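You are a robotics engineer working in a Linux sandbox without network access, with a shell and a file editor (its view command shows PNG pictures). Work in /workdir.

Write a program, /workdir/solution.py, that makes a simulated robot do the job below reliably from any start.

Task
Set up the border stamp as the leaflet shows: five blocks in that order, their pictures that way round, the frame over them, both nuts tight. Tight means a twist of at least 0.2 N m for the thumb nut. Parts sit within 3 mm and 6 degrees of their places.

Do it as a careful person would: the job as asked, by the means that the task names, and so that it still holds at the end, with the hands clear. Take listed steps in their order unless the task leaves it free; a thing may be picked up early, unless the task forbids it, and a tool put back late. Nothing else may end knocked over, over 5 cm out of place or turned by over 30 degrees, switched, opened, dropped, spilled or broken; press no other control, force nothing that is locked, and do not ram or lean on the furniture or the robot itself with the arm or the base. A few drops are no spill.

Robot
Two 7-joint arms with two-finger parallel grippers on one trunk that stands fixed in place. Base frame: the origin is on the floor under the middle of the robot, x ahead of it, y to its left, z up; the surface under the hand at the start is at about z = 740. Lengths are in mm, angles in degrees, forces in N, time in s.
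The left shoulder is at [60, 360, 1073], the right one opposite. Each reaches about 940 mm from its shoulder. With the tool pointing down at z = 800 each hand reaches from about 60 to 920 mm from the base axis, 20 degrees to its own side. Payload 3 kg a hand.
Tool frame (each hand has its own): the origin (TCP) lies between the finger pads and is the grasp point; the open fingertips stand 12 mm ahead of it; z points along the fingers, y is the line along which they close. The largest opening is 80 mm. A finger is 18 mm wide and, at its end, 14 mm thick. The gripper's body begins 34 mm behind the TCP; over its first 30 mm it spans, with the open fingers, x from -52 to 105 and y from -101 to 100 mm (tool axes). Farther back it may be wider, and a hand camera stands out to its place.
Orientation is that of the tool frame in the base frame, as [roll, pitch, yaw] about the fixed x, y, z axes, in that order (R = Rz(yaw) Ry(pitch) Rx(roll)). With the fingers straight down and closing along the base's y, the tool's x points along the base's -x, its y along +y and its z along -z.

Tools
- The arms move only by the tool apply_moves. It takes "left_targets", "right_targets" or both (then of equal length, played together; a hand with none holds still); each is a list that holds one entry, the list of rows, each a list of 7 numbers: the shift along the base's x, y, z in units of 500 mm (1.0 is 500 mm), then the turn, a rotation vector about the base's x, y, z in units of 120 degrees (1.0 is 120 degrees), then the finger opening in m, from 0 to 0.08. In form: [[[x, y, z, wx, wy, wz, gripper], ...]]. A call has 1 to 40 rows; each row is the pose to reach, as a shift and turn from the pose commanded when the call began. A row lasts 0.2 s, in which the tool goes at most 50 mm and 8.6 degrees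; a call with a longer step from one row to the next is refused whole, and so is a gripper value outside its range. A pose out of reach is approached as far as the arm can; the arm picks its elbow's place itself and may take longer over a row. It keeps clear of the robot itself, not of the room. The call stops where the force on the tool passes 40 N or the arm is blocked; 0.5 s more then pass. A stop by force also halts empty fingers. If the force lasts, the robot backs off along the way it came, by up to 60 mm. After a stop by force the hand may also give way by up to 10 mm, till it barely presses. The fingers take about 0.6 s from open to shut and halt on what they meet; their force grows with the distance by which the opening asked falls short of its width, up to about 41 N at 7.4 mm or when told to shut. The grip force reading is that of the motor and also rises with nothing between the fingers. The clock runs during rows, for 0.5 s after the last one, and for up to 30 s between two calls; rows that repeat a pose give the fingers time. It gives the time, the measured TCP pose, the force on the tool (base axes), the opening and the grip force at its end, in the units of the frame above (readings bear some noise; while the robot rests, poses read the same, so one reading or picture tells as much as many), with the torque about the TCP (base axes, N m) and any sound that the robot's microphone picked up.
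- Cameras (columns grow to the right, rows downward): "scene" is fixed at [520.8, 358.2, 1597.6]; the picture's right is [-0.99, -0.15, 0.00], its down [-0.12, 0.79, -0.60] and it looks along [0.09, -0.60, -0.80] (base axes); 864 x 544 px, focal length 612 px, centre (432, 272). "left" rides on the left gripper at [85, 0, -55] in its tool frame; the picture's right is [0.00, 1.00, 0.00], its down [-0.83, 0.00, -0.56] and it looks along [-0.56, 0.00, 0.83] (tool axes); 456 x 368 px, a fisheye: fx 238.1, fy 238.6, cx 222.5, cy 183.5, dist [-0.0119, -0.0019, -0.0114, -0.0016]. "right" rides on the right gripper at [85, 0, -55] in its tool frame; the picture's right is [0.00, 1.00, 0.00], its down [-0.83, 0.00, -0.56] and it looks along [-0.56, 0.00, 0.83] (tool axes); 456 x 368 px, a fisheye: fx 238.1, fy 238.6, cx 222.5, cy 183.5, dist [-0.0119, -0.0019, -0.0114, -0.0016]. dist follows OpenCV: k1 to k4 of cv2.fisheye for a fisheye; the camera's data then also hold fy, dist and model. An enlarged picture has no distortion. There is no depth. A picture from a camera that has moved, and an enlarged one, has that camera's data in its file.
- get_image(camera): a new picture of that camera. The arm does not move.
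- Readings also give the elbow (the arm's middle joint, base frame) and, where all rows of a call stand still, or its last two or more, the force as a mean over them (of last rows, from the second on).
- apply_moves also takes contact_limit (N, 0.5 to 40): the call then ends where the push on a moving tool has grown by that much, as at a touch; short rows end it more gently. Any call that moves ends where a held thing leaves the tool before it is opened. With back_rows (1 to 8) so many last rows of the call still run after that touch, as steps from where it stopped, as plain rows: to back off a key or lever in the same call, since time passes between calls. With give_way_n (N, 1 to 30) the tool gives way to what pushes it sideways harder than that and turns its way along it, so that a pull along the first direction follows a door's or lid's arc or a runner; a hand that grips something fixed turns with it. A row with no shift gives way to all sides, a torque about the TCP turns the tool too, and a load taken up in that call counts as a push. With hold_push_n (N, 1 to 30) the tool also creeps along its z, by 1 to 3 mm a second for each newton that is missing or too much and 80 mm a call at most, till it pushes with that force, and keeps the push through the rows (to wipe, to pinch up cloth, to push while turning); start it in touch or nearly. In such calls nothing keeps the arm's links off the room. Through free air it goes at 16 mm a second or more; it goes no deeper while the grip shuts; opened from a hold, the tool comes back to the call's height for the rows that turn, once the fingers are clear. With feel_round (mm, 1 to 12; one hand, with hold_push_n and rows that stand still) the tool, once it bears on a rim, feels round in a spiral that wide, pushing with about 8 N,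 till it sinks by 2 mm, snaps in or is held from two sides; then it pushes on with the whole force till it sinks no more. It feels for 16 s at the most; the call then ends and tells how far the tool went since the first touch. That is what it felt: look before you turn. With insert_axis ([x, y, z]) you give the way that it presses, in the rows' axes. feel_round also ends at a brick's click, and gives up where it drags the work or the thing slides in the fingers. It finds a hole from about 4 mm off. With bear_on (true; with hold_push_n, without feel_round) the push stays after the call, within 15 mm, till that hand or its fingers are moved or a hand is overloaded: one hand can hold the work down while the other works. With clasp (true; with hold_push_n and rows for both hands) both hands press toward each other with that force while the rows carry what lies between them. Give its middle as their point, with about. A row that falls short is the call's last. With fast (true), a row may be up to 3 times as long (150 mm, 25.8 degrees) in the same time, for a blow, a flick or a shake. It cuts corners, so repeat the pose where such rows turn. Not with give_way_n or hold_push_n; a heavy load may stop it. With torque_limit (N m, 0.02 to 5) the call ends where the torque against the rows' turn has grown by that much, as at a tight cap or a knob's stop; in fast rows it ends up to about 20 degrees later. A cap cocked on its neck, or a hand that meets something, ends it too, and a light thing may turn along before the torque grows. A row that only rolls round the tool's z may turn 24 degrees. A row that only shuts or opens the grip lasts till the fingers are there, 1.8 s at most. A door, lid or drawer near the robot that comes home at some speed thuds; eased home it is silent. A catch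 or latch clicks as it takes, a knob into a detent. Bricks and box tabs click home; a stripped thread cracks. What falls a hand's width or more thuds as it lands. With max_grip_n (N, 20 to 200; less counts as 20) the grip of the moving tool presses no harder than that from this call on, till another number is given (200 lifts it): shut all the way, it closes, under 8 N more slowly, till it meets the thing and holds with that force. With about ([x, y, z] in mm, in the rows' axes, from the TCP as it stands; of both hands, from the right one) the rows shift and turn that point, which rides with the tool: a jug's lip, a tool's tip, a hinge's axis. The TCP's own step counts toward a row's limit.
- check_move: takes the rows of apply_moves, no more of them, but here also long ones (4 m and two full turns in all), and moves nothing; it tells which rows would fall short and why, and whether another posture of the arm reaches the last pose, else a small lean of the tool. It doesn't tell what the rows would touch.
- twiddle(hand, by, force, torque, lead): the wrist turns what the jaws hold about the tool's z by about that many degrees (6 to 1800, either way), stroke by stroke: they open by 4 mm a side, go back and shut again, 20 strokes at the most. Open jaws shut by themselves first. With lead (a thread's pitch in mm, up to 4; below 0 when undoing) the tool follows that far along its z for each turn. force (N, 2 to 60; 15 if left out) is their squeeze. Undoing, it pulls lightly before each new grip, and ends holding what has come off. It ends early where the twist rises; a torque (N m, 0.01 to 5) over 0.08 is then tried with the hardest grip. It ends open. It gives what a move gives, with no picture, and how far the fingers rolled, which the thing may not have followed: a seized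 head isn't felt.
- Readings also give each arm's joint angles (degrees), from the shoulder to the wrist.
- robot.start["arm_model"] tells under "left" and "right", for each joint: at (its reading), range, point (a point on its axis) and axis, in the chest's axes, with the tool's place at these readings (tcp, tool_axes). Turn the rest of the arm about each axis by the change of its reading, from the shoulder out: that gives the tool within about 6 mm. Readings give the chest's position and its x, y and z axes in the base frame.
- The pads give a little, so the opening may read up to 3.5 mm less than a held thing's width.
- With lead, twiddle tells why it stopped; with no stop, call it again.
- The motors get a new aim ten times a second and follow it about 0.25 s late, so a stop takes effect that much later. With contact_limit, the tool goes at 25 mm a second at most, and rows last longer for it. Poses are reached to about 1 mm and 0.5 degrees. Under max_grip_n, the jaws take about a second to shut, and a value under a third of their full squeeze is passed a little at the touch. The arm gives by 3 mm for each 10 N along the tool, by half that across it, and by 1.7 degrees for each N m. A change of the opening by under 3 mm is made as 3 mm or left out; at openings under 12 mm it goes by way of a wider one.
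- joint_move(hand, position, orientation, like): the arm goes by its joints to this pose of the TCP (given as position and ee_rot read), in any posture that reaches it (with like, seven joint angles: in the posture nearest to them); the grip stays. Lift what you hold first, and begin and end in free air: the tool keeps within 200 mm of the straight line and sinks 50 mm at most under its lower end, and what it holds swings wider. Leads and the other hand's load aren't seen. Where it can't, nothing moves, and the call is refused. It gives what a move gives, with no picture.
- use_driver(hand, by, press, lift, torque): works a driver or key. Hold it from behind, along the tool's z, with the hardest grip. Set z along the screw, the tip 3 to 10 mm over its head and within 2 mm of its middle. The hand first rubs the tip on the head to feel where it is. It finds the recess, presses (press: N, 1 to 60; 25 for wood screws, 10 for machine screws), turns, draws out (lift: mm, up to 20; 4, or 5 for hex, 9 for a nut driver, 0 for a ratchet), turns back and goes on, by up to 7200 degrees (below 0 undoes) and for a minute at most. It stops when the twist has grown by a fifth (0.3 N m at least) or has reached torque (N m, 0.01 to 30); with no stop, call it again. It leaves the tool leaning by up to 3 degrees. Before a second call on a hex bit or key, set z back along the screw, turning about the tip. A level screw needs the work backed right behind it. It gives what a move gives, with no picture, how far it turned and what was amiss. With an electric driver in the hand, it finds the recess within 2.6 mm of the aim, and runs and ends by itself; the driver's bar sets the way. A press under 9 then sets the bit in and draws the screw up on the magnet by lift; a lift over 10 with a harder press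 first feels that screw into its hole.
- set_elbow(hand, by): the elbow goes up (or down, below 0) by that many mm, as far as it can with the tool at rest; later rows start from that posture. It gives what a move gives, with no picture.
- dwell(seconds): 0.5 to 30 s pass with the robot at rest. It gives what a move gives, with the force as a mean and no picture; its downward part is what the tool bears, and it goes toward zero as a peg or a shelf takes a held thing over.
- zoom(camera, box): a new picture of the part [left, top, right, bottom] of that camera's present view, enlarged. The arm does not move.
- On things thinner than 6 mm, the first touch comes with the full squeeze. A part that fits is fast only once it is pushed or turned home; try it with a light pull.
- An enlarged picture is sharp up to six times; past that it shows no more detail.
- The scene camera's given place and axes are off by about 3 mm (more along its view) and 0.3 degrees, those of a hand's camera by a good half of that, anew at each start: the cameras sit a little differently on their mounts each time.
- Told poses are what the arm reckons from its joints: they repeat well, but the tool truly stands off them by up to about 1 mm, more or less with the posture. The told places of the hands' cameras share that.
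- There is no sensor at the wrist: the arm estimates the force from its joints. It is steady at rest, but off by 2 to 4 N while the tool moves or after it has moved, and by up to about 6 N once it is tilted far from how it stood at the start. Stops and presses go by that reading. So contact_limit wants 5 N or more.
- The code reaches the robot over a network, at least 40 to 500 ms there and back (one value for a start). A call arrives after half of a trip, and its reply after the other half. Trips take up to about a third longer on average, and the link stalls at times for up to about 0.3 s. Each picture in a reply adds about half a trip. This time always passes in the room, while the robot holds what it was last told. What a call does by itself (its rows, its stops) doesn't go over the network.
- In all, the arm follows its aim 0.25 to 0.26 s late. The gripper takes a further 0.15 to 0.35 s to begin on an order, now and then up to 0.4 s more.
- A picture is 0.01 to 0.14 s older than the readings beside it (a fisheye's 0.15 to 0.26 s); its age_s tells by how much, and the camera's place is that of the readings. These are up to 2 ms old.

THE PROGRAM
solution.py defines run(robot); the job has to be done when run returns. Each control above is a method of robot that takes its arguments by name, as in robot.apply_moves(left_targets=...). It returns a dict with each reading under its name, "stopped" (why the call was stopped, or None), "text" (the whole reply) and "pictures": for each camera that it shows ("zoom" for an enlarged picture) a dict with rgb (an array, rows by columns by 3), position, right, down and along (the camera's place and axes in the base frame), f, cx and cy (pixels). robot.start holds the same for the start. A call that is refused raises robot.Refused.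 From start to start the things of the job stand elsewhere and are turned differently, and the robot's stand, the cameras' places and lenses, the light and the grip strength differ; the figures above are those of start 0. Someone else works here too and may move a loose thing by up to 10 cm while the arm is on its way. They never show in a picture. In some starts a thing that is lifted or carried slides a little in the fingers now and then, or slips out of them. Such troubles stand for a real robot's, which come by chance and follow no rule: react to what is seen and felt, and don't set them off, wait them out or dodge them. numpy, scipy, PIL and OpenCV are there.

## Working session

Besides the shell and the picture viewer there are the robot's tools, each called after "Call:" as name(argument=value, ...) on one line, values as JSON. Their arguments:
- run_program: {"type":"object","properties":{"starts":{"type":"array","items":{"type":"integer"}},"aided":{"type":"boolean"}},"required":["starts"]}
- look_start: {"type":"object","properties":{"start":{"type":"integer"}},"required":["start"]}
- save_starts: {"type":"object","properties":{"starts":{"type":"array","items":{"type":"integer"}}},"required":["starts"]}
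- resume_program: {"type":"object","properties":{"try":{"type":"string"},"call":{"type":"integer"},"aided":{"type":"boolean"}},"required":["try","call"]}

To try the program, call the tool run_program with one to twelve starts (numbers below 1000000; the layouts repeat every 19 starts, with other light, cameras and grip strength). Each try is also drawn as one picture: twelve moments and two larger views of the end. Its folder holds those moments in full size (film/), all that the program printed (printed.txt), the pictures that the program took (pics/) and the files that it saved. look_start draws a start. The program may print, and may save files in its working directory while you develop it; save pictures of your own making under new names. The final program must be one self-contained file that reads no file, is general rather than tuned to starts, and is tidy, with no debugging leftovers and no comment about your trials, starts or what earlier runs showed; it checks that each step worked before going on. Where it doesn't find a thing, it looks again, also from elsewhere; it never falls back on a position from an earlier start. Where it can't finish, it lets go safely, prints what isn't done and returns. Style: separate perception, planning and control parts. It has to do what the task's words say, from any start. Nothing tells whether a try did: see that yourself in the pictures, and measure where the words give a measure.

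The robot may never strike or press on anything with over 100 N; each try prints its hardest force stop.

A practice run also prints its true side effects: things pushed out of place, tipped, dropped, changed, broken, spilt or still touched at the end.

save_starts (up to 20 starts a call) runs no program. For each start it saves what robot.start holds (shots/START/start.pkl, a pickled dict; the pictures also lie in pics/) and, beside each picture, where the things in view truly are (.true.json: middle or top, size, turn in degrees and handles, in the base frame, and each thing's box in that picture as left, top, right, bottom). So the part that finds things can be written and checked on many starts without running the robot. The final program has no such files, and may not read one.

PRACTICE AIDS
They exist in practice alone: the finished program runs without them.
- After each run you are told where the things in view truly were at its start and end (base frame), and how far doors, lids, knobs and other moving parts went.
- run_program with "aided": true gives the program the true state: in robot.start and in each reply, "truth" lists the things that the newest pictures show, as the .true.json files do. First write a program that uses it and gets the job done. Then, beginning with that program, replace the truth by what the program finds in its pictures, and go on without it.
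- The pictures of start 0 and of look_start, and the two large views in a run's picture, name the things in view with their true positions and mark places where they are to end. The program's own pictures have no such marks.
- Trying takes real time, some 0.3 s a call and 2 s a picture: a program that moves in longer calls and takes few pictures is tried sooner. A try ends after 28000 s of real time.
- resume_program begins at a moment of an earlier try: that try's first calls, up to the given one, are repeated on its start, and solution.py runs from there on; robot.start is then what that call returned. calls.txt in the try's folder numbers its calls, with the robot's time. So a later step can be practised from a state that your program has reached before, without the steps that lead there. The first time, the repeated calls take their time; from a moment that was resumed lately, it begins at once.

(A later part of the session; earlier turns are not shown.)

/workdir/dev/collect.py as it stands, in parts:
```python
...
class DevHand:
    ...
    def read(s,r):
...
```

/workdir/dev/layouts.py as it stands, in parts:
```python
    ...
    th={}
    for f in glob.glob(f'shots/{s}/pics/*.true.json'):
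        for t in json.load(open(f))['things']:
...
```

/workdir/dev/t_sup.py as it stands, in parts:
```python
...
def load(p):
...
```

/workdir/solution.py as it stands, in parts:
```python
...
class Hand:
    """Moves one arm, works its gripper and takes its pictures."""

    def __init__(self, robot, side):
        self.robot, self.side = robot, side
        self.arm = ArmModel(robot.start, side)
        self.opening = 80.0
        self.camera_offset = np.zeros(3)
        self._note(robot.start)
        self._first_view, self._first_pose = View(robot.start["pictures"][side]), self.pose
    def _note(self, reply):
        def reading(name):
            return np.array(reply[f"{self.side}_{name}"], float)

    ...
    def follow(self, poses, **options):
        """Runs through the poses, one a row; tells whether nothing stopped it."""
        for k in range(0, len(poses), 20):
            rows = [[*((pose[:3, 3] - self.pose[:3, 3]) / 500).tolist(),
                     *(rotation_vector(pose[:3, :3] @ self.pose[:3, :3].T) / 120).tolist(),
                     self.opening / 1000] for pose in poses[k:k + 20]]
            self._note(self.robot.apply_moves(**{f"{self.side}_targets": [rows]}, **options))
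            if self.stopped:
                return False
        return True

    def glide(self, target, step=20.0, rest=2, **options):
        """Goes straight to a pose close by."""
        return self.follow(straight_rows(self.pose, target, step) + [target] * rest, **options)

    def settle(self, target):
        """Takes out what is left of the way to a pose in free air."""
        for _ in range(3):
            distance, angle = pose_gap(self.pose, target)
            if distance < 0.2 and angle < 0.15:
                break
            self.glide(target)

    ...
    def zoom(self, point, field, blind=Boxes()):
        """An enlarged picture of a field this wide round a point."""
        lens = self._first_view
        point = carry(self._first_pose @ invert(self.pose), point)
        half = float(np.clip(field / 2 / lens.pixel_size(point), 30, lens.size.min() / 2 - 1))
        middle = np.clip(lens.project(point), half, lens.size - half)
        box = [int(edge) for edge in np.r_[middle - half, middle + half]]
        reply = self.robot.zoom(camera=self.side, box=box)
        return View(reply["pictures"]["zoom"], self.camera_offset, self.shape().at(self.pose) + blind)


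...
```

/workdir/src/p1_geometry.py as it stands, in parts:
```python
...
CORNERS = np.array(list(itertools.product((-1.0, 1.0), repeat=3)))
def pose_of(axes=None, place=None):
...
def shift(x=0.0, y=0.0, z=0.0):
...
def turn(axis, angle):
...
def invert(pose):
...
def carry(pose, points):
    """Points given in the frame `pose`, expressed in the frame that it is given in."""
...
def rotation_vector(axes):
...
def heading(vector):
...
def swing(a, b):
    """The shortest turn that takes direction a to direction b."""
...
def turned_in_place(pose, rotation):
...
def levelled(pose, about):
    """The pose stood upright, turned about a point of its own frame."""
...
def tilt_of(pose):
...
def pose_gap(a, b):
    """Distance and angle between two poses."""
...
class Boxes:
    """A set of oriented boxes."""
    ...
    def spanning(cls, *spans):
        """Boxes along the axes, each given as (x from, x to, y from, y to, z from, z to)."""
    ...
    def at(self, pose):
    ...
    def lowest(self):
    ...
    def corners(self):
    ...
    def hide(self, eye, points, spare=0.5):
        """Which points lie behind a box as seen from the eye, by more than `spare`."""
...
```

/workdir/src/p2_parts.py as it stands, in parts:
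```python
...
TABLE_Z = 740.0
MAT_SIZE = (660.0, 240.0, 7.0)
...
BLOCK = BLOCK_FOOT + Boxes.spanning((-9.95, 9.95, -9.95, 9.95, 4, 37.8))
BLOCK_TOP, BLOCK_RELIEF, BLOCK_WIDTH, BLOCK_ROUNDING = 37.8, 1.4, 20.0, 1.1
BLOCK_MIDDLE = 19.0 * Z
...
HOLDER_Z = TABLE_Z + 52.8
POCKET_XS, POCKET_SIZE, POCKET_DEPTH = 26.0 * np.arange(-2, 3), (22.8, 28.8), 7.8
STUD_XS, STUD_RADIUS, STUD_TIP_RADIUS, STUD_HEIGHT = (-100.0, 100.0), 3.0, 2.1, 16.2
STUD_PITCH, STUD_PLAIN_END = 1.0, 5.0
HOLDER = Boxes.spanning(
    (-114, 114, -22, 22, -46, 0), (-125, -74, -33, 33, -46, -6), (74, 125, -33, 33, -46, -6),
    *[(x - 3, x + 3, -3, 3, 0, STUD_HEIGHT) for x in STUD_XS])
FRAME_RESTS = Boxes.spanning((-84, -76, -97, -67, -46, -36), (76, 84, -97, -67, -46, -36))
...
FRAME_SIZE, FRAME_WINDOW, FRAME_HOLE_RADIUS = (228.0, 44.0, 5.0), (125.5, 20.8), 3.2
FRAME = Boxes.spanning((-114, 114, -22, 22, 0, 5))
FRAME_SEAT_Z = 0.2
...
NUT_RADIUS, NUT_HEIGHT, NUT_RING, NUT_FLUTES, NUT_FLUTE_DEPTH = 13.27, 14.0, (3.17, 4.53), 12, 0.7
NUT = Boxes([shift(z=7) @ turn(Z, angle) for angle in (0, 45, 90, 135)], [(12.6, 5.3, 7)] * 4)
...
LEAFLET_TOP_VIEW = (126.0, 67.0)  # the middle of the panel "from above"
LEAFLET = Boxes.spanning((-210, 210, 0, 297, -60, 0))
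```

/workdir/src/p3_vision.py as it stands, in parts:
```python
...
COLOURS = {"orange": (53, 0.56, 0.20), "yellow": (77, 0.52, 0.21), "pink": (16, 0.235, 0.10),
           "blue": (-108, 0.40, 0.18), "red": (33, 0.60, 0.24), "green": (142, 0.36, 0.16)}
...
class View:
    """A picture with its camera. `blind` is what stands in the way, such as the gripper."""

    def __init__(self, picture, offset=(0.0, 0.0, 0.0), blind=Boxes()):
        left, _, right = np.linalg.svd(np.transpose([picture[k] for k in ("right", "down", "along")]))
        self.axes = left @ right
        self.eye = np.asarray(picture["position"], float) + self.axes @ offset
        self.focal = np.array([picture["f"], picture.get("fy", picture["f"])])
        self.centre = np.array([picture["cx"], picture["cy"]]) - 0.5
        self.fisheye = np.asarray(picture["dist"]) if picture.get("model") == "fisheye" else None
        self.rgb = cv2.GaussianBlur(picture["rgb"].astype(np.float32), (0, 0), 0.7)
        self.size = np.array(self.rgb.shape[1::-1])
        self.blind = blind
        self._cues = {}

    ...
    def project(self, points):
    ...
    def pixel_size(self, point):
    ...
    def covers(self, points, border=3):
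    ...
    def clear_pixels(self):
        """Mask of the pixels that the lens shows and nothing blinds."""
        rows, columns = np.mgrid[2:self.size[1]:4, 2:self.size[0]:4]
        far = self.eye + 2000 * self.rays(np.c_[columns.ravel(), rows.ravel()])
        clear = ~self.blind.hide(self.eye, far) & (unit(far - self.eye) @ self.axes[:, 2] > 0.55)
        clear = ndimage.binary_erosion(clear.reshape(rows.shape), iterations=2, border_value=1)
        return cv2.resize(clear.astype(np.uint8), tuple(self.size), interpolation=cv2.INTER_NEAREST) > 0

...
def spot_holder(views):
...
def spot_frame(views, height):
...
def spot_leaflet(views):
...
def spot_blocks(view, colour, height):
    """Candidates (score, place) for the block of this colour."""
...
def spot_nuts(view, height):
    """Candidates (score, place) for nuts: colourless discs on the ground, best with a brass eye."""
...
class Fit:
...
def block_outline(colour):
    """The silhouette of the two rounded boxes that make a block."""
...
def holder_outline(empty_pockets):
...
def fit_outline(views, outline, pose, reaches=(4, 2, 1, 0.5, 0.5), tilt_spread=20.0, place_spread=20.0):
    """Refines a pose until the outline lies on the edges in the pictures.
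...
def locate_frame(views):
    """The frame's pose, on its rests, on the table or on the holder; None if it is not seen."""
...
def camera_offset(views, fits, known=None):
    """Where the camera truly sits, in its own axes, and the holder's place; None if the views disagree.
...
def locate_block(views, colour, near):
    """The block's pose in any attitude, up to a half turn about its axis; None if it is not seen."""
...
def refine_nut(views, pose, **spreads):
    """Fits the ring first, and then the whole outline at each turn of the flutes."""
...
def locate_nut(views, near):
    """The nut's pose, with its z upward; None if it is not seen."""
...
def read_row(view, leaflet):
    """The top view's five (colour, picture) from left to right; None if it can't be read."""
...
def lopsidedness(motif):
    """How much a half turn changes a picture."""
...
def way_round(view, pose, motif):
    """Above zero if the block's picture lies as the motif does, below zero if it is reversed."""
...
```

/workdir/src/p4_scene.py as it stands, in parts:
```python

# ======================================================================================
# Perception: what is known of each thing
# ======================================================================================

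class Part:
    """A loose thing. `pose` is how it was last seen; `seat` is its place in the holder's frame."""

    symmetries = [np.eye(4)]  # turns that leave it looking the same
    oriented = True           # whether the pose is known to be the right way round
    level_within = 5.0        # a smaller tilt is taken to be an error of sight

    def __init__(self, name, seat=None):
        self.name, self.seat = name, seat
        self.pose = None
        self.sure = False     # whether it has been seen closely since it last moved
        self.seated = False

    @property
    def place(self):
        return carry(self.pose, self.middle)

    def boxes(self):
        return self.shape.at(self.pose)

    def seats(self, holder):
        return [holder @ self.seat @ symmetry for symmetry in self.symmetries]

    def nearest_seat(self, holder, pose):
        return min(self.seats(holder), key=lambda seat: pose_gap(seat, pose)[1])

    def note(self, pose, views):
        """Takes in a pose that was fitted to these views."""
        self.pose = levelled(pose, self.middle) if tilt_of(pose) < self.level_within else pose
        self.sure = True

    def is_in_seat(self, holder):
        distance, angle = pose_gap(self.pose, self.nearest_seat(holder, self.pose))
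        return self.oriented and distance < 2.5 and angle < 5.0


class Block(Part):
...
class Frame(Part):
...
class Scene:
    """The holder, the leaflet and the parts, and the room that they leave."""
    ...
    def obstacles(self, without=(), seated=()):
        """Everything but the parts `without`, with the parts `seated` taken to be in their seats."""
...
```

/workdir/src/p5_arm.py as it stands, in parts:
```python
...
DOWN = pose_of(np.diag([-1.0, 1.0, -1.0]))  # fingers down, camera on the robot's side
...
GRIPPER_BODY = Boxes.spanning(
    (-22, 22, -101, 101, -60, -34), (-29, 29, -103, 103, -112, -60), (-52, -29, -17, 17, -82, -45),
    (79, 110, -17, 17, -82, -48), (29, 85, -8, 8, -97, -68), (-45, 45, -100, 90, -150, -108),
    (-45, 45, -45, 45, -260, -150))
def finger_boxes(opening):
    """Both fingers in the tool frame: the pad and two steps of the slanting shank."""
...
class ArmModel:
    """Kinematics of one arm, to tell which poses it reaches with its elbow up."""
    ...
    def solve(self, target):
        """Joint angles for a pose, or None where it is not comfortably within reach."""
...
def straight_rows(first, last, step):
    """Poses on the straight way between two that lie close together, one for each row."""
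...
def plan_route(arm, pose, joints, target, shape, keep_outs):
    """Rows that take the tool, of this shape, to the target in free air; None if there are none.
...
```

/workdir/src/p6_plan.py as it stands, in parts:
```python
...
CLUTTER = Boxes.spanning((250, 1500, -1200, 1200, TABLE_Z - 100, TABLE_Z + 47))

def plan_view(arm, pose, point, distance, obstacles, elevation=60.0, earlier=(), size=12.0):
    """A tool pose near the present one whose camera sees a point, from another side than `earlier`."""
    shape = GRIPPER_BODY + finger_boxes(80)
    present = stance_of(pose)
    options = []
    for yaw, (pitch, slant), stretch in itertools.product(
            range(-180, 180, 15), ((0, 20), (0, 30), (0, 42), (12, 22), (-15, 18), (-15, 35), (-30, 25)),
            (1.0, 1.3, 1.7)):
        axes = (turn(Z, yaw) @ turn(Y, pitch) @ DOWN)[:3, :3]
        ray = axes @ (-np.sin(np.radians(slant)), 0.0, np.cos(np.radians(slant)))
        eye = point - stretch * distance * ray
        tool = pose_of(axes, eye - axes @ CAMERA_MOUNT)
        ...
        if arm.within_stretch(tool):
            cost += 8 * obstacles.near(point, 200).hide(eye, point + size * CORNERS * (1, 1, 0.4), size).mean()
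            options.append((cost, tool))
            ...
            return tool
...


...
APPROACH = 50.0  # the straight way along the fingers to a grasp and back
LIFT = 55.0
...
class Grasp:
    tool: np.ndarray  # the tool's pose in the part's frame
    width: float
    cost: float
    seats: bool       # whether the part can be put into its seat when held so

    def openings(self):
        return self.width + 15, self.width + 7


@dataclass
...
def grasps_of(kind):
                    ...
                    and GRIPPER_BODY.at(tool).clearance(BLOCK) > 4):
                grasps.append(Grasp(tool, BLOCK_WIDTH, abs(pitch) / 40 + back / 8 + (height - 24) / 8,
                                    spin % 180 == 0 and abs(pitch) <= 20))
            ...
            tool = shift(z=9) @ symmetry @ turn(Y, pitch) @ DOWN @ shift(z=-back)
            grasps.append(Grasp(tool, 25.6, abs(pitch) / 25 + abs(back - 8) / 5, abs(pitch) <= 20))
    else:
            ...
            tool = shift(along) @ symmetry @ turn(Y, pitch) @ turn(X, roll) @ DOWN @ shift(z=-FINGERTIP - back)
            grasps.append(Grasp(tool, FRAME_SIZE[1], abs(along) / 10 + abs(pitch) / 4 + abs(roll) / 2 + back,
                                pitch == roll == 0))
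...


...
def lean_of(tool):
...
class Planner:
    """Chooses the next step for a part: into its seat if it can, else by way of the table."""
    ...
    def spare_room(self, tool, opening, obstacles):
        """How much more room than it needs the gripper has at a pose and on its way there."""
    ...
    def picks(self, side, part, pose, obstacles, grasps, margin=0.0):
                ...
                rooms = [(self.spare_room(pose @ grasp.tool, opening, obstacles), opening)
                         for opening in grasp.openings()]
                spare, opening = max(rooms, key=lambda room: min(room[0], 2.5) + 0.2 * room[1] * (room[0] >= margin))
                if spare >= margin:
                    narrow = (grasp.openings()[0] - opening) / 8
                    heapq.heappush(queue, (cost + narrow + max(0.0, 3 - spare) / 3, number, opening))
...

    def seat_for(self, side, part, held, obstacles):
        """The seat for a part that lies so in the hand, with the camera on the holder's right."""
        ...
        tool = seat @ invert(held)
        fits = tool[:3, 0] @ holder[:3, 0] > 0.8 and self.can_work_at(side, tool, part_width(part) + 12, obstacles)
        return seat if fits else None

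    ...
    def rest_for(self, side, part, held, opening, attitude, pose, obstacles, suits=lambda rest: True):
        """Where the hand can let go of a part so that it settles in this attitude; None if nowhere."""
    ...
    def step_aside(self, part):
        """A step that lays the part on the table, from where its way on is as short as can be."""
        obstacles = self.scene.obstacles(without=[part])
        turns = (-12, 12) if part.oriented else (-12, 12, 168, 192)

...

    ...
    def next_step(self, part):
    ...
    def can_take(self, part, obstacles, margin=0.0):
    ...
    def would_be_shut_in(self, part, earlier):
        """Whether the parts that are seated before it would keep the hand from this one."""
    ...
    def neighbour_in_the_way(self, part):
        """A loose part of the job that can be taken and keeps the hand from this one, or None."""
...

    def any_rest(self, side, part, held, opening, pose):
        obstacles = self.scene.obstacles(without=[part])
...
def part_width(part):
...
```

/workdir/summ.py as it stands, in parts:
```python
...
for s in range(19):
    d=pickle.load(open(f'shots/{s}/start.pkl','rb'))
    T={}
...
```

View /workdir/start0/pics/000_scene.png

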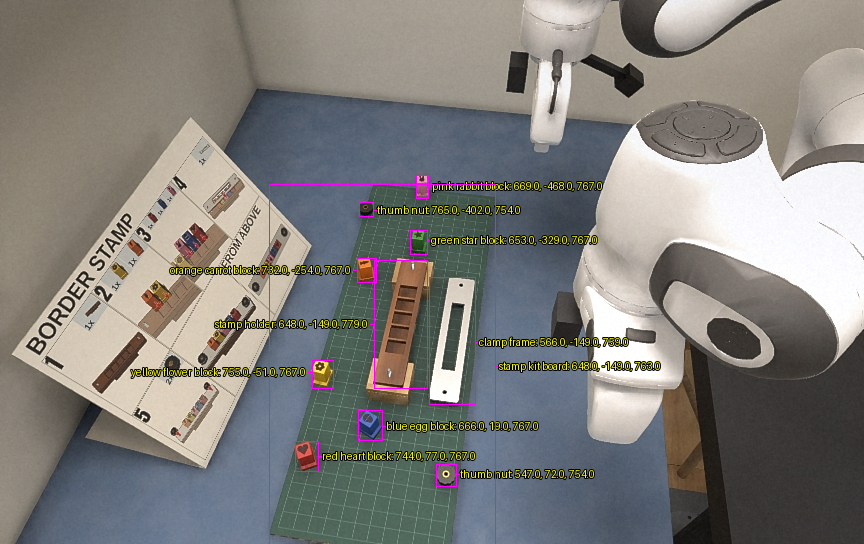

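```bash
cd /workdir && python3 -c "
import json
for s in (3,16,12):
  for t in json.load(open(f'shots/{s}/pics/000_scene.true.json'))['things']:
    if t.get('tilt') or 'leaf' in t['name'] or 'holder' in t['name']: print(s,t)
"; cat dev/t_close.py; cat dev/collect.py | head -60; ls runs
```

```text
3 {'name': 'blue egg block', 'centre': [717.0, 212.0, 751.0], 'size': [22.0, 28.0, 39.0], 'yaw': 117.0, 'tilt': 92, 'foot_top_z': [739.0, 762.0], 'box': [341, 446, 363, 481]}
3 {'name': 'stamp holder', 'centre': [698.0, -149.0, 779.0], 'size': [228.0, 44.0, 60.0], 'yaw': -90.0, 'tilt': 0, 'foot_top_z': [749.0, 809.0], 'box': [413, 222, 477, 321]}
16 {'name': 'orange carrot block', 'centre': [845.0, -271.0, 761.0], 'size': [22.0, 28.0, 39.0], 'yaw': -91.0, 'tilt': 64, 'foot_top_z': [739.0, 782.0], 'box': [529, 179, 551, 210]}
16 {'name': 'stamp holder', 'centre': [698.0, -199.0, 779.0], 'size': [228.0, 44.0, 60.0], 'yaw': -90.0, 'tilt': 0, 'foot_top_z': [749.0, 809.0], 'box': [375, 236, 554, 312]}
12 {'name': 'pink rabbit block', 'centre': [488.0, -394.0, 752.0], 'size': [22.0, 28.0, 39.0], 'yaw': 67.0, 'tilt': 98, 'foot_top_z': [736.0, 769.0], 'box': [513, 310, 545, 341]}
12 {'name': 'stamp holder', 'centre': [648.0, -249.0, 779.0], 'size': [228.0, 44.0, 60.0], 'yaw': -90.0, 'tilt': 0, 'foot_top_z': [749.0, 809.0], 'box': [327, 286, 429, 395]}
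exec(open('dev/env.py').read())
offs=pickle.load(open('dev/offs.pkl','rb'))
ims=[]
for f in sorted(glob.glob('runs/01[01]_*/log.pkl'))[int(sys.argv[1]):int(sys.argv[2])]:
    log,th=pickle.load(open(f,'rb'));print('==',f)
    groups={}
    for t,h,p,T in log:
        if isinstance(t,dict): groups.setdefault((t['name'],tuple(t['centre'])),[t,h]).append(mkview(p,T,offs[f] if h=='right' else (0,0,0)))
    for (name,c),(t,h,*V) in groups.items():
        if sys.argv[3] not in name: continue
        t0=time.time();c=np.array(c);near=c+np.random.normal(0,4,3)
        if 'block' in name:
            col=name.split()[0];fit=locate_block(V,col,near,740);out=block_outline(col);mid=(0,0,19.6)
        else:
            fit=locate_nut(V,near);out=nut_outline;mid=(0,0,7)
        if fit is None: print(name,h[0],'NONE');ims.append(V[0].rgb.astype('u1'));continue
        P=fit.pose
        print(f"{name[:6]:6} {h[0]}{len(V)} d",np.round(carry(P,mid)-c,1),f"yaw {(heading(P[:3,0])-t['yaw']+90)%180-90:.1f} tilt {angle_between(P[:3,2],Z):.1f}/{t['tilt']} sup {fit.support:.2f} {time.time()-t0:.1f}s")
        ims.append(draw(V[0],out,P))
ims=[cv2.resize(i,(228,228),interpolation=cv2.INTER_AREA) for i in ims]
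ims+=[ims[0]*0]*(-len(ims)%8)
cv2.imwrite('tmp_close.png',np.vstack([np.hstack(ims[k:k+8]) for k in range(0,len(ims),8)])[...,::-1])


import pickle
class DevHand:
    def __init__(s,robot,side):
        s.robot=robot;s.side=side;s.arm=ArmModel(robot.start,side);s.read(robot.start);s.opening=80
    def read(s,r):
        s.pose=pose_of(Rotation.from_euler('xyz',r[s.side+'_ee_rot'],degrees=True).as_matrix(),r[s.side+'_position']);s.joints=np.array(r[s.side+'_joint angles']);s.r=r
    def follow(s,poses,**kw):
        while poses:
            n=min(len(poses),20 if len(poses)>22 else 22);base=s.pose
            rows=[[*map(float,(p[:3,3]-base[:3,3])/500),*map(float,rotation_vector(p[:3,:3]@base[:3,:3].T)/120),s.opening/1000] for p in poses[:n]]
            last=poses[n-1];poses=poses[n:]
            s.read(s.robot.apply_moves(**{s.side+'_targets':[rows]},**kw))
        return pose_gap(s.pose,last)
    def travel(s,T,obst,hold=2):
        rows=plan_route(s.arm,s.pose,s.joints,T,GRIPPER_BODY+finger_boxes(s.opening),obst)
        if rows is None: print('no route');return False
        g=s.follow(rows+[T]*hold);print(s.side,np.round(stance_of(T)),len(rows),np.round(g,1),s.joints,np.round(s.arm.solve(T)),s.r['stopped']);return True
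def fproj(c,P):
    d=np.array(P,float)-c['position'];x,y,z=d@c['right'],d@c['down'],d@c['along']
    r=np.hypot(x,y);th=np.arctan2(r,z)
    return np.array([c['cx']+c['f']*th*x/r,c['cy']+c['f']*th*y/r])
def run(robot):
    import sys;sys.stdout=open('out.txt','w')
    np.set_printoptions(suppress=True,linewidth=200)
    H={s:DevHand(robot,s) for s in ('right','left')}
    things={}
    def note(r):
        for t in r.get('truth',[]): things[(t['name'],tuple(np.round(np.array(t['centre'])/8)))]=t
    note(robot.start)
    fr=[t for t in things.values() if t['name']=='clamp frame'][0];kx,ky=fr['centre'][0]+82,fr['centre'][1]
    holder=shift(kx,ky,792)@turn(Z,-90)
    obst=Boxes.spanning((0,1200,-900,900,600,790))+HOLDER.at(holder)+LEAFLET.at(shift(kx+175,ky,740)@turn(Z,-90)@turn(X,63))+LEAFLET.at(shift(kx+175,ky-100,740)@turn(Z,-90)@turn(X,63))
    log=[]
    def raw(h,tag):
        r=robot.get_image(camera=h.side);note(r);log.append((tag,h.side,r['pictures'][h.side],h.pose));return r['pictures'][h.side]
    def zoom(h,P,size,tag):
        T=h.pose;c=dict(position=carry(T,CAMERA_MOUNT),right=T[:3,1],down=T[:3,:3]@[-.828,0,-.561],along=T[:3,:3]@[-.561,0,.828],f=238.1,cx=222.5,cy=183.5)
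        half=238*size/2/np.linalg.norm(np.array(P)-c['position']);u=np.clip(fproj(c,P),half,[456-half,368-half])
        r=robot.zoom(camera=h.side,box=[int(u[0]-half),int(u[1]-half),int(u[0]+half),int(u[1]+half)]);note(r);log.append((tag,h.side,r['pictures']['zoom'],h.pose))
    def view(h,P,size,tag,azs,dist=165,off=30,n=1):
        done=0
        for az in azs:
          for tilt in (0,-15,-28):
            R=turn(Z,az)@turn(Y,tilt)@DOWN
            d=R[:3,:3]@np.array([-np.sin(np.radians(off)),0,np.cos(np.radians(off))])
            T=pose_of(R[:3,:3],np.array(P)-d*dist-R[:3,:3]@CAMERA_MOUNT)
            if h.arm.solve(T) is None or (GRIPPER_BODY+finger_boxes(80)).at(T).clearance(obst)<12: continue
            if h.travel(T,obst): zoom(h,P,size,tag);done+=1;break
          if done>=n: return True
        return done>0
    R,L=H['right'],H['left']
    park=lambda h:h.travel(shift(380,400 if h.side=='left' else -420,1050)@DOWN,obst,0)
    for y in (0,170):
        L.travel(shift(kx-30,y,990)@turn(Y,15)@DOWN,obst);raw(L,'survey')
    park(L)
    for y in (ky-230,ky):
        R.travel(shift(kx-30,y,990)@turn(Y,15)@DOWN,obst);raw(R,'survey')
    R.travel(shift(kx+20,ky-100,990)@turn(Z,90)@DOWN,obst);raw(R,'survey')
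002_start1
003_start13
004_start13
005_start13
006_start13
007_start7
008_start13
009_start13
010_start1
010_start14
010_start15
010_start16
011_start22
011_start26
011_start29
011_start31
011_start36
011_start37
012_start0
013_start0
014_start0
015_start0
016_start0
017_start0
```

```bash
cd /workdir && cat > dev/t_plan.py <<'EOF'
exec(open('dev/env.py').read())
import json
ROW=['orange','yellow','pink','blue','red']
def truth(s):
    th={}
    for f in glob.glob(f'shots/{s}/pics/*.true.json'):
        for t in json.load(open(f))['things']:
            if not any(o['name']==t['name'] and np.linalg.norm(np.subtract(o['centre'],t['centre']))<10 for o in th.values()): th[len(th)]=t
    return list(th.values())
def make(s,sign=1):
    start=pickle.load(open(f'shots/{s}/start.pkl','rb'));th=truth(s)
    sc=Scene();fr=[t for t in th if 'clamp' in t['name']][0]['centre']
    sc.holder=shift(fr[0]+82,fr[1],HOLDER_Z)@turn(Z,-90)
    V=[View(start['pictures']['scene'])]
    L=spot_leaflet(V)
    sc.leaflet=L
    mot=np.zeros((48,48),'f4');mot[10:20,10:38]=1;mot[20:38,20:28]=1
    nuts=0
    for t in sorted(th,key=lambda t:-t['centre'][1]):
        c=np.array(t['centre']);R=turn(Z,t.get('yaw',0))
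        if t.get('tilt'): R=R@turn(X if t['tilt'] in(98,) else Y,sign*t['tilt'])
        if 'block' in t['name']:
            col=t['name'].split()[0]
            p=Block(col,None if col in('yellow','green') else mot,ROW.index(col) if col in ROW else None);p.oriented=True
            p.pose=shift(*c)@R@shift(z=-19.6)
        elif 'nut' in t['name']:
            p=Nut(f'nut{nuts}',nuts);nuts+=1;p.pose=shift(*c)@R@shift(z=-7)
        elif 'clamp' in t['name']:
            p=Frame();p.pose=shift(*c)@R@shift(z=-2.5)
        else: continue
        sc.parts.append(p)
    sc.parts.sort(key=lambda p:(0,p.pocket) if isinstance(p,Block) and p.seat is not None else (1,0) if isinstance(p,Frame) else (2,0) if isinstance(p,Nut) else (3,0))
    return sc,Planner(sc,{k:ArmModel(start,k) for k in('right','left')})
def desc(st,part):
    tool=part.pose@st.grasp.tool
    s=f"{st.side[0]} lean{lean_of(tool):.0f} o{st.opening:.0f}"
    if st.rest is not None: s+=f" -> {carry(st.rest,part.middle)[:2].round()} tilt{tilt_of(st.rest):.0f}"
    return s
def do(pl,part,out,aside=False):
    t0=time.time()
    st=pl.step_aside(part) if aside else pl.next_step(part)
    dt=time.time()-t0
    if st is None: out.append(f'{part.name[:6]} NONE({dt:.0f}s)');return None
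    if st.rest is not None or st.side!='right' or dt>2: out.append(f'{part.name[:6]} {desc(st,part)}'+(f' ({dt:.0f}s)' if dt>2 else ''))
    if st.rest is None: part.pose=pl.scene.holder@part.seat;part.seated=True
    else:
        best=min(part.attitudes,key=lambda a:abs(tilt_of(a)-tilt_of(st.rest)))
        part.pose=levelled(st.rest,part.middle) if abs(best[2,2])>.9 else st.rest
    return st
if __name__=='__main__':
  for s in map(int,sys.argv[1:]):
    for sign in (1,-1):
        sc,pl=make(s,sign);out=[];t0=time.time()
        todo=[p for p in sc.parts if p.seat is not None]
        if sign<0 and all(tilt_of(p.pose)<3 for p in todo): continue
        for k,p in enumerate(todo):
            if k and pl.would_be_shut_in(p,todo[:k]) and pl.can_take(p,sc.obstacles(without=[p])): out.append('early');do(pl,p,out,True)
        for p in todo:
            for n in range(5):
                st=do(pl,p,out)
                if st is None:
                    o=pl.neighbour_in_the_way(p)
                    if o is None or do(pl,o,out,True) is None: out.append('STUCK');break
                elif p.seated: break
        print(s,sign,'L',None if sc.leaflet is None else sc.leaflet[:2,3].round(),f'{time.time()-t0:.0f}s',' | '.join(out),flush=True)
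EOF
(timeout 550 python3 dev/t_plan.py 0 1 2 3 4 5 6 7 8 9 > /tmp/a.txt 2>&1 &  timeout 550 python3 dev/t_plan.py 10 11 12 13 14 15 16 17 18 > /tmp/b.txt 2>&1; wait); cat /tmp/a.txt /tmp/b.txt
```

```text
0 1 L [ 862. -102.] 2s early | frame r lean0 o59 -> [ 463. -149.] tilt0 | blue b r lean10 o35 -> [463.  51.] tilt0
1 1 L [ 904. -162.] 1s early | frame r lean0 o59 -> [ 513. -149.] tilt0 | orange r lean0 o35 -> [ 513. -349.] tilt0 | yellow r lean20 o35 -> [513. 151.] tilt0 | red bl l lean0 o35 -> [513. 101.] tilt0 | nut1 r lean2 o41 -> [ 513. -399.] tilt10
1 -1 L [ 904. -162.] 1s early | frame r lean0 o59 -> [ 513. -149.] tilt0 | orange r lean0 o35 -> [ 513. -349.] tilt0 | yellow r lean20 o35 -> [513. 151.] tilt0 | red bl l lean0 o35 -> [513. 101.] tilt0
2 1 L [ 901. -174.] 1s early | frame r lean0 o59 -> [ 513. -149.] tilt0 | early | nut1 r lean0 o41 -> [ 513. -349.] tilt0 | blue b r lean20 o35 -> [513.  51.] tilt0 | red bl r lean0 o35 -> [513.  51.] tilt0
3 1 L [ 901. -108.] 1s early | frame r lean0 o59 -> [ 513. -149.] tilt0 | blue b l lean22 o35 -> [513. 151.] tilt10
3 -1 L [ 901. -108.] 1s early | frame r lean0 o59 -> [ 513. -149.] tilt0 | blue b l lean8 o35 -> [513. 151.] tilt92 | blue b r lean22 o35 -> [513. 151.] tilt10
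4 1 L [ 838. -183.] 3s early | frame r lean0 o59 -> [ 463. -199.] tilt0 | orange r lean0 o35 -> [ 463. -399.] tilt0 | yellow r lean10 o35 -> [463. 101.] tilt0 | blue b r lean0 o35 -> [463.   1.] tilt0 | red bl r lean32 o35 -> [463.   1.] tilt92 | red bl r lean42 o35 -> [463.   1.] tilt15
4 -1 L [ 838. -183.] 2s early | frame r lean0 o59 -> [ 463. -199.] tilt0 | orange r lean0 o35 -> [ 463. -399.] tilt0 | yellow r lean10 o35 -> [463. 101.] tilt0 | blue b r lean0 o35 -> [463.   1.] tilt0 | red bl NONE(0s) | STUCK
5 1 L [ 832. -114.] 1s early | frame r lean0 o59 -> [ 463. -149.] tilt0 | red bl r lean20 o35 -> [463.  51.] tilt0
6 1 L [907. -99.] 4s early | frame r lean0 o59 -> [ 513. -199.] tilt0 | pink b r lean0 o35 -> [ 513. -449.] tilt0 | red bl r lean10 o35 -> [513.   1.] tilt0 | red bl r lean0 o35 -> [513.   1.] tilt0 | red bl r lean0 o35 -> [513.   1.] tilt0 | red bl r lean0 o35 -> [513.   1.] tilt0 | red bl r lean0 o35 -> [513.   1.] tilt0
7 1 L [ 922. -441.] 1s early | frame r lean0 o59 -> [ 463. -149.] tilt0 | pink b r lean0 o35 -> [ 463. -399.] tilt0 | red bl r lean25 o35 -> [463. 151.] tilt0
7 -1 L [ 922. -441.] 1s early | frame r lean0 o59 -> [ 463. -149.] tilt0 | pink b r lean0 o35 -> [ 463. -399.] tilt0 | red bl r lean34 o35 -> [463. 151.] tilt0
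8 1 L [ 865. -219.] 0s early | frame r lean0 o59 -> [ 463. -149.] tilt0
9 1 L [ 835. -216.] 1s early | frame r lean0 o59 -> [ 463. -249.] tilt0 | blue b r lean0 o35 -> [463.   1.] tilt0
10 1 L [ 907. -117.] 1s early | frame r lean0 o59 -> [ 513. -149.] tilt0 | blue b NONE(0s) | STUCK | red bl r lean0 o35 -> [ 513. -349.] tilt0
10 -1 L [ 907. -117.] 1s early | frame r lean0 o59 -> [ 513. -149.] tilt0 | blue b NONE(0s) | STUCK | red bl r lean0 o35 -> [ 513. -349.] tilt0
11 1 L [ 856. -180.] 0s early | frame r lean0 o59 -> [ 463. -149.] tilt0
12 1 L [ 850. -189.] 2s early | frame r lean0 o59 -> [ 463. -249.] tilt0 | pink b r lean8 o35 -> [ 463. -449.] tilt98 | pink b r lean28 o35 -> [ 463. -449.] tilt10
12 -1 L [ 850. -189.] 4s early | frame r lean0 o59 -> [ 463. -249.] tilt0 | pink b r lean2 o35 -> [ 463. -449.] tilt98 (3s) | pink b r lean48 o35 -> [ 463. -449.] tilt15
13 1 L [ 919. -177.] 2s early | frame r lean0 o59 -> [ 513. -149.] tilt0 | early | nut1 r lean0 o41 -> [ 513. -349.] tilt0 | blue b r lean20 o35 -> [513. 151.] tilt0 | red bl l lean2 o35 -> [513. 151.] tilt92 | red bl r lean22 o35 -> [513. 151.] tilt10
13 -1 L [ 919. -177.] 2s early | red bl l lean2 o35 -> [513. 151.] tilt92 | early | frame r lean0 o59 -> [ 513. -149.] tilt0 | early | nut1 r lean0 o41 -> [ 513. -349.] tilt0 | blue b r lean20 o35 -> [513.  51.] tilt0 | red bl r lean22 o35 -> [513. 151.] tilt10
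14 1 L [421. 156.] 9s early | frame r lean0 o59 -> [ 463. -199.] tilt0 | yellow NONE(1s) | STUCK | blue b NONE(1s) | STUCK | red bl NONE(0s) | STUCK | nut0 NONE(1s) | STUCK
14 -1 L [421. 156.] 9s early | frame r lean0 o59 -> [ 463. -199.] tilt0 | yellow NONE(1s) | STUCK | blue b NONE(1s) | STUCK | red bl NONE(0s) | STUCK | nut0 NONE(2s) | STUCK
15 1 L [ 832. -183.] 5s early | frame r lean0 o59 -> [ 463. -199.] tilt0 | yellow r lean8 o35 -> [463.   1.] tilt98 (3s) | yellow r lean48 o35 -> [463.   1.] tilt15 | pink b r lean22 o35 -> [ 463. -449.] tilt0 | red bl r lean0 o35 -> [463. 101.] tilt0
15 -1 L [ 832. -183.] 2s early | frame r lean0 o59 -> [ 463. -199.] tilt0 | yellow r lean12 o35 -> [463.   1.] tilt98 | yellow r lean28 o35 -> [463.   1.] tilt10 | red bl r lean0 o35 -> [463. 101.] tilt0
16 1 L [ 859. -219.] 1s early | frame r lean0 o59 -> [ 513. -199.] tilt0 | orange NONE(0s) | STUCK | blue b r lean30 o35 -> [513. 101.] tilt0
16 -1 L [ 859. -219.] 1s early | frame r lean0 o59 -> [ 513. -199.] tilt0 | orange NONE(0s) | STUCK | blue b r lean30 o35 -> [513. 101.] tilt0
17 1 L [ 901. -105.] 1s early | frame r lean0 o59 -> [ 513. -149.] tilt0 | yellow r lean18 o35 -> [513.  51.] tilt92 | yellow r lean22 o35 -> [513.  51.] tilt10 | blue b r lean10 o35 -> [513. 101.] tilt0
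17 -1 L [ 901. -105.] 2s early | frame r lean0 o59 -> [ 513. -149.] tilt0 | yellow r lean12 o35 -> [513.  51.] tilt92 | yellow r lean42 o35 -> [463.  51.] tilt15 | blue b r lean10 o35 -> [513. 101.] tilt0
18 1 L [901. -69.] 2s early | frame r lean0 o59 -> [ 513. -149.] tilt0 | orange r lean22 o35 -> [ 513. -349.] tilt0 | pink b r lean0 o35 -> [ 513. -349.] tilt0 | blue b NONE(0s) | STUCK | red bl r lean0 o35 -> [513.  51.] tilt0
18 -1 L [901. -69.] 2s early | blue b l lean22 o27 -> [513. 101.] tilt10 | early | frame r lean0 o59 -> [ 513. -149.] tilt0 | orange NONE(0s) | red bl r lean0 o35 -> [ 513. -349.] tilt0 | orange r lean22 o35 -> [ 513. -449.] tilt0 | pink b r lean0 o35 -> [ 513. -449.] tilt0
```

```bash
cd /workdir && grep -a -A1 "TW" runs/016_start0/out.txt | cut -c1-420 | head -24; ls runs/016_start0; tail -5 runs/016_start0/calls.txt | cut -c1-200; cat dev/t_leaf.py | head -40
```

```text
TW {'by': 360, 'lead': 1.0, 'force': 15, 'torque': 0.35} ['time_s: 264.8', 'fingers rolled: 360.0', 'strokes: 3']
[29]  [ 647.7 -249.1  820.    -0.1   -0.2  -89.9] w 40.7 F [0.1 1.5 0.6] M [-0.08  0.03 -0.12] t 264.8
--
TW {'by': 1800, 'lead': 1.0, 'force': 15, 'torque': 0.35} ['time_s: 327.3', 'fingers rolled: 930.0', 'strokes: 6']
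[31]  [ 648.3  -248.5   816.7    -0.16    0.32 -120.  ] w 40.7 F [-0.2  1.3  1.4] M [-0.07 -0.09 -0.1 ] t 327.3
--
TW {'by': 1800, 'lead': 1.0, 'force': 15, 'torque': 0.35} ['time_s: 407.8', 'fingers rolled: 852.0', 'strokes: 8', 'stopped: the twist at the wrist rose to the torque asked for']
[33]  [ 649.   -249.1   813.      0.04    0.9    -2.4 ] w 40.7 F [ 0.7  0.8 -0.2] M [-0.12 -0.02 -0.08] t 407.8
--
TW {'by': 360, 'lead': 1.0, 'force': 15, 'torque': 0.35} ['time_s: 461.9', 'fingers rolled: 360.0', 'strokes: 3']
[62]  [647.5 -49.2 819.8   0.3   0.2 -90.1] w 40.7 F [-0.1  1.9 -0.1] M [-0.24  0.   -0.13] t 461.9
--
TW {'by': 1800, 'lead': 1.0, 'force': 15, 'torque': 0.35} ['time_s: 524.9', 'fingers rolled: 910.0', 'strokes: 6']
[64]  [ 647.9   -48.7   815.9    -0.27   -0.36 -100.1 ] w 40.7 F [0.2 0.6 1.6] M [ 0.11 -0.09 -0.11] t 524.9
--
TW {'by': 1800, 'lead': 1.0, 'force': 15, 'torque': 0.35} ['time_s: 588.0', 'fingers rolled: 900.0', 'strokes: 6']
[66]  [ 648.1   -49.    812.8     0.24    0.77 -100.3 ] w 40.7 F [-0.3  0.8 -0.7] M [-0.14  0.   -0.07] t 588.0
--
TW {'by': 1800, 'lead': 1.0, 'force': 15, 'torque': 0.35} ['time_s: 610.4', 'fingers rolled: 2.0', 'strokes: 2', 'stopped: the twist at the wrist rose to the torque asked for']
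[68]  [648.1  -48.1  812.8    0.27   0.08  61.4 ] w 40.7 F [0.  1.2 0.5] M [-0.09  0.05 -0.12] t 610.4
calls.txt
film
film.png
out.txt
pics
printed.txt
solution.py
229 588.0 s twiddle
230 588.1 s zoom
231 610.4 s twiddle
232 610.5 s zoom
233 612.3 s apply_moves
exec(open('dev/env.py').read())
offs=pickle.load(open('dev/offs.pkl','rb'));ims=[]
for f in sorted(glob.glob('runs/01[01]_*/log.pkl')):
    log,th=pickle.load(open(f,'rb'))
    S=[mkview(p,T,offs[f] if h=='right' else (0,0,0)) for t,h,p,T in log if t in('survey',)]
    t0=time.time();L=spot_leaflet(S);t1=time.time()
    c=[t for t in th if 'leaflet' in t['name']][0];T0=shift(*c['centre'][:2],740)@turn(Z,c['yaw'])@shift(y=-96.5)
    Lf=fit_outline(S,leaflet_outline,L,(10,6,3,2),3,20);d=lambda T:np.r_[T[:3,3]-T0[:3,3],heading(T[:3,0])-c['yaw']]
    P=[mkview(p,T,offs[f]) for t,h,p,T in log if t=='panel'];row=read_row(P[0],Lf.pose) if P else None
    print(f[5:16],row and ' '.join(f'{1-likeness(m[::-1,::-1],m):.2f}' for c,m in row),row and ''.join(r[0][0] for r in row),end=' ')
    if row:
        ims.append(np.hstack([r[1][::-1] for r in row]));mot=dict(row)
        for t,h,p,T in log:
            if isinstance(t,dict) and 'block' in t['name'] and t['tilt']<30 and t['name'].split()[0] in mot:
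                col=t['name'].split()[0];v=mkview(p,T,offs[f]);fit=locate_block([v],col,np.array(t['centre']),740)
                if fit:
                    B=fit.pose if abs(wrap(heading(fit.pose[:3,0])-t['yaw']))<90 else fit.pose@turn(Z,180)
                    print(col[0],f'{way_round(v,B,mot[col]):.2f}',end=' ')
    print()
cv2.imwrite('tmp.png',cv2.resize((255-255*np.vstack([np.hstack(ims[k:k+2]) for k in range(0,len(ims)-1,2)])).astype('u1'),None,fx=3,fy=3))
```

```bash
cd /workdir && sed -n 60,100p dev/collect.py; python3 - <<'EOF'
import re
p='src/p3_vision.py';s=open(p).read()
s=s.replace('''    """A picture with its camera. `blind` is what stands in the way, such as the gripper."""

    def __init__(self, picture, offset=(0.0, 0.0, 0.0), blind=Boxes()):''','''    """A picture with its camera, the hand that bears it and other things that may hide a part."""

    def __init__(self, picture, offset=(0.0, 0.0, 0.0), hand=Boxes(), others=Boxes()):''')
s=s.replace("        self.blind = blind\n","        self.hand, self.blind = hand, hand + others\n")
s=s.replace('''        """Mask of the pixels that the lens shows and nothing blinds."""''','''        """Mask of the pixels that the lens shows past the hand."""''')
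s=s.replace("clear = ~self.blind.hide(self.eye, far)","clear = ~self.hand.hide(self.eye, far)")
open(p,'w').write(s)
EOF
```

```text
    R.travel(shift(kx+20,ky-100,990)@turn(Z,90)@DOWN,obst);raw(R,'survey')
    view(R,holder[:3,3],290,'holder',(90,0,-60),dist=260,off=20,n=3)
    view(R,fr['centre'],290,'frame',(0,),dist=260,off=20)
    rng=np.random.default_rng(int(robot.start['left_position'][0]*10))
    todo=[t for t in things.values() if 'block' in t['name'] or 'nut' in t['name']]
    left=[]
    for t in sorted(todo,key=lambda t:t['centre'][1]):
        P=np.array(t['centre'])+rng.normal(0,4,3)
        if not view(R,P,95,t,rng.permutation([0,40,-40,80,-70]),n=2 if t['tilt'] else 1): left.append(t)
    lf=[t for t in things.values() if 'leaflet' in t['name']]
    R.travel(shift(kx+60,ky-60,960)@DOWN,obst);raw(R,'leaflet')
    lf=[t for t in things.values() if 'leaflet' in t['name']]
    if lf:
        c=np.array(lf[0]['centre']);Lf=shift(c[0],c[1],740)@turn(Z,lf[0]['yaw'])@shift(y=-96.5)@turn(X,63)
        view(R,carry(Lf,(125,60,0)),130,'panel',(0,),dist=230,off=45)
    park(R)
    for t in left: view(L,np.array(t['centre'])+rng.normal(0,4,3),95,t,rng.permutation([0,40,-40,-80]),n=2 if t['tilt'] else 1)
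    park(L)
    r=robot.get_image(camera='scene');note(r);log.append(('scene','scene',r['pictures']['scene'],None))
    pickle.dump((log,list(things.values())),open('log.pkl','wb'))
```

```bash
cd /workdir && cat > src/p7_control.py <<'EOF'


# ======================================================================================
# Control: one hand and its camera
# ======================================================================================

class Mishap(Exception):
    """Something went wrong that another attempt may put right."""


class Hand:
    """Moves one arm, works its gripper and takes its pictures."""

    def __init__(self, robot, side):
        self.robot, self.side = robot, side
        self.arm = ArmModel(robot.start, side)
        self.opening = 80.0
        self.camera_offset, self.calibrated = np.zeros(3), False
        self._note(robot.start)
        self._first_view, self._first_pose = View(robot.start["pictures"][side]), self.pose

    def _note(self, reply):
        def reading(name):
            return np.array(reply[f"{self.side}_{name}"], float)

        axes = Rotation.from_euler("xyz", reading("ee_rot"), degrees=True).as_matrix()
        self.pose = pose_of(axes, reading("position"))
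        self.joints, self.width = reading("joint angles"), float(reading("width"))
        self.stopped = reply.get("stopped")

    def shape(self):
        return GRIPPER_BODY + finger_boxes(self.width)

    def follow(self, poses, **options):
        """Runs through the poses, one a row; tells whether nothing stopped it."""
        for k in range(0, len(poses), 20):
            rows = [[*((pose[:3, 3] - self.pose[:3, 3]) / 500).tolist(),
                     *(rotation_vector(pose[:3, :3] @ self.pose[:3, :3].T) / 120).tolist(),
                     self.opening / 1000] for pose in poses[k:k + 20]]
            self._note(self.robot.apply_moves(**{f"{self.side}_targets": [rows]}, **options))
            if self.stopped or pose_gap(self.pose, poses[k:k + 20][-1])[0] > 15:
                return False
        return True

    def glide(self, target, step=20.0, rest=2, **options):
        """Goes straight to a pose close by."""
        return self.follow(straight_rows(self.pose, target, step) + [target] * rest, **options)

    def settle(self, target):
        """Takes out what is left of the way to a pose in free air."""
        for _ in range(3):
            distance, angle = pose_gap(self.pose, target)
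            if distance < 0.2 and angle < 0.15:
                break
            self.glide(target)

    def ease_to(self, target, step=4.0, push=8.0):
        """Goes straight to a pose or until it touches something; returns how far short it ends."""
        self.glide(target, step, rest=0, contact_limit=push)
        return pose_gap(self.pose, target)[0]

    def feel_for_hole(self, radius):
        self.follow([self.pose] * 3, hold_push_n=9, feel_round=radius, insert_axis=[0, 0, -1])

    def change_posture(self, target):
        """Goes by the joints to the posture that the arm's model has for a pose."""
        angles = Rotation.from_matrix(target[:3, :3]).as_euler("xyz", degrees=True)
        self._note(self.robot.joint_move(hand=self.side, position=target[:3, 3].tolist(),
                                         orientation=angles.tolist(), like=self.arm.solve(target).tolist()))

    def set_opening(self, opening):
        self.opening = float(opening)
        self.follow([self.pose] * 3)

    def twiddle(self, angle, torque):
        """Screws down what lies between the fingers; tells whether it came to this torque."""
        self._note(self.robot.twiddle(hand=self.side, by=angle, force=15, torque=torque, lead=STUD_PITCH))
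        self.opening = self.width
        return "torque asked for" in (self.stopped or "")

    def look(self, load=Boxes()):
        reply = self.robot.get_image(camera=self.side)
        return View(reply["pictures"][self.side], self.camera_offset, self.shape().at(self.pose) + load)

    def zoom(self, point, field, others=Boxes()):
        """An enlarged picture of a field this wide round a point."""
        lens = self._first_view
        point = carry(self._first_pose @ invert(self.pose), point)
        half = float(np.clip(field / 2 / lens.pixel_size(point), 30, lens.size.min() / 2 - 1))
        middle = np.clip(lens.project(point), half, lens.size - half)
        box = [int(edge) for edge in np.r_[middle - half, middle + half]]
        reply = self.robot.zoom(camera=self.side, box=box)
        return View(reply["pictures"]["zoom"], self.camera_offset, self.shape().at(self.pose), others)


# ======================================================================================
# Control: moving through the scene, one hand at a time
# ======================================================================================

class Mover:
    """Works the hand in use. `load` is the part in it and `held` that part's pose in the tool frame."""

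    PARKED = {"right": shift(380, -420, 1050) @ DOWN, "left": shift(380, 450, 1060) @ DOWN}

    def __init__(self, robot, scene):
        self.scene = scene
        self.hands = {side: Hand(robot, side) for side in self.PARKED}
        self.hand = self.hands["left"]
        self.load = self.held = None

    def use(self, side):
        if side != self.hand.side:
            self.park()
            self.hand = self.hands[side]
        return self.hand

    def park(self):
        self.travel(self.PARKED[self.hand.side])

    def travel(self, target):
        """Goes to a pose through free air."""
        hand = self.hand
        if max(pose_gap(hand.pose, target)) < 1.0:
            return
        shape = GRIPPER_BODY + finger_boxes(max(hand.width, hand.opening))
        if self.load is not None:
            shape += self.load.shape.at(self.held)
        keep_outs = [(self.scene.obstacles(without=[self.load]), 18.0), (CLUTTER, 4.0)]
        rows = plan_route(hand.arm, hand.pose, hand.joints, target, shape, keep_outs)
        if rows is None:
            raise Mishap("there is no free way for the hand")
        hand.follow(rows + [target] * 2)
        self.check_load()
        if hand.stopped:
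            raise Mishap(f"the hand was stopped on its way: {hand.stopped}")
        if max(pose_gap(hand.pose, target)) > 4.0:
            self._recover_posture(target)

    def _recover_posture(self, target):
        hand = self.hand
        high = pose_of(target[:3, :3], self.PARKED[hand.side][:3, 3] + 100 * X)
        if hand.pose[2, 3] < TABLE_Z + 200:
            hand.glide(shift(z=TABLE_Z + 200 - hand.pose[2, 3]) @ hand.pose)
        if hand.arm.solve(high) is not None:
            hand.change_posture(high)
        raise Mishap("the arm fell short of its aim")

    def check_load(self):
        """Notes where the load was last, and raises a Mishap if it has left the fingers."""
        part = self.load
        if part is not None:
            part.pose = self.hand.pose @ self.held
            if self.hand.width < part.width - 5:
                self.load = None
                self.scene.note_fall(part)
                raise Mishap(f"the {part.name} has slipped out of the fingers")

    def reach_for(self, tool):
        """Goes along the fingers to a grasp; backs off and raises a Mishap if something is in the way."""
        hand, before = self.hand, tool @ shift(z=-25)
        if hand.ease_to(before, step=10) < 3.0:
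            hand.settle(before)
            if hand.ease_to(tool) < 2.5:
                return
        hand.glide(tool @ shift(z=-APPROACH))
        raise Mishap("the fingers met something on their way to a grasp")

    def pick_up(self, part, opening):
        """Grips the part that lies between the fingers, and lifts it."""
        hand = self.hand
        held = invert(hand.pose) @ part.pose
        hand.set_opening(0)
        part.sure = part.seated = False
        if abs(hand.width - part.width) > 3.5:
            self.let_go(opening)
            raise Mishap(f"the fingers did not get a proper hold of the {part.name}")
        self.load, self.held = part, held
        hand.glide(shift(z=LIFT) @ hand.pose, step=12)
        self.check_load()

    def let_go(self, opening):
        self.load = None
        self.hand.set_opening(opening)
        self.hand.glide(self.hand.pose @ shift(z=-APPROACH), step=12)

    def lower_to(self, tool, start, step=2.0):
        """Takes the load straight down to a tool pose until it bears; returns how much too high it stays."""
        hand, above = self.hand, shift(z=start) @ tool
        if hand.ease_to(above, step=5) < 3.0:
            hand.settle(above)
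            self.check_load()
            hand.ease_to(shift(z=-3) @ tool, step, push=7)
        self.check_load()
        return hand.pose[2, 3] - tool[2, 3]

    def rise(self):
        """Goes straight up, out of reach of whatever lies about."""
        hand = self.hand
        height = TABLE_Z + 130 - hand.pose[2, 3]
        if height > 0:
            hand.glide(shift(z=height) @ hand.pose, step=12)
EOF
cat > src/p8_task.py <<'EOF'


# ======================================================================================
# Perception: taking the cameras round to look
# ======================================================================================

class Unfinished(Exception):
    """The job cannot be carried on."""


class Lookout:
    """Finds things with the hands' cameras and notes in the scene where they are."""

    FIRST_SPOTS = [(620, -180), (620, 40), (620, -400), (760, -180), (480, -180)]
    WIDE_SPOTS = [(-250, 0), (-20, 10), (230, 0)]  # on the table, in the holder's frame
    MORE_SPOTS = [(-250, -190), (0, -190), (250, -190), (-120, 110), (120, 110), (-430, -40), (400, -40)]
    CLOSE, WIDE = 165.0, 300.0                     # the camera's distance

    def __init__(self, robot, scene, mover):
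        self.robot, self.scene, self.mover = robot, scene, mover

    def _aim(self, point, distance, without=(), sides=("right", "left"), **options):
        """Brings a hand's camera to bear on a point; returns that hand, or None if neither can."""
        obstacles = self.scene.obstacles(without)
        for hand in (self.mover.hands[side] for side in sides):
            pose = plan_view(hand.arm, hand.pose, point, distance, obstacles, **options)
            if pose is not None:
                self.mover.use(hand.side)
                self.mover.travel(pose)
                return hand
        return None

    def _wide_views(self, points, **options):
        for point in points:
            hand = self._aim(point, self.WIDE, elevation=78, **options)
            if hand is not None:
                yield hand.look()

    def _on_table(self, spots):
        return [carry(self.scene.holder, (x, y, TABLE_Z - HOLDER_Z)) for x, y in spots]

    def _zoom(self, point, field, part=None):
        return self.mover.hand.zoom(point, field, self.scene.screens(without=[part]))

    def _fit_holder(self, view, guess, reaches, **spreads):
        return fit_outline([view], holder_outline(self.scene.empty_pockets()), guess, reaches, **spreads)

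    def find_holder(self):
        views = []
        for view in self._wide_views([np.r_[spot, TABLE_Z] for spot in self.FIRST_SPOTS]):
            views.append(view)
            self.scene.holder = spot_holder(views)
            if self.scene.holder is not None and self.calibrate("right"):
                return
        raise Mishap("the holder is not to be seen")

    def calibrate(self, side):
        """Finds where a hand's camera truly sits, from views of the holder; tells whether it did."""
        scene, hand = self.scene, self.mover.hands[side]
        first = not any(other.calibrated for other in self.mover.hands.values())
        views, fits = [], []
        for yaws in ([0, -15], [-60, -45], [90, 75], [150, 135]) if first else (range(-120, 0, 15), range(-30, 60, 15)):
            if self._aim(scene.holder[:3, 3], 175, sides=[side], elevation=65, yaws=yaws):
                view = self._zoom(scene.holder[:3, 3], 240)
                fit = self._fit_holder(view, fits[-1].pose if fits else scene.holder,
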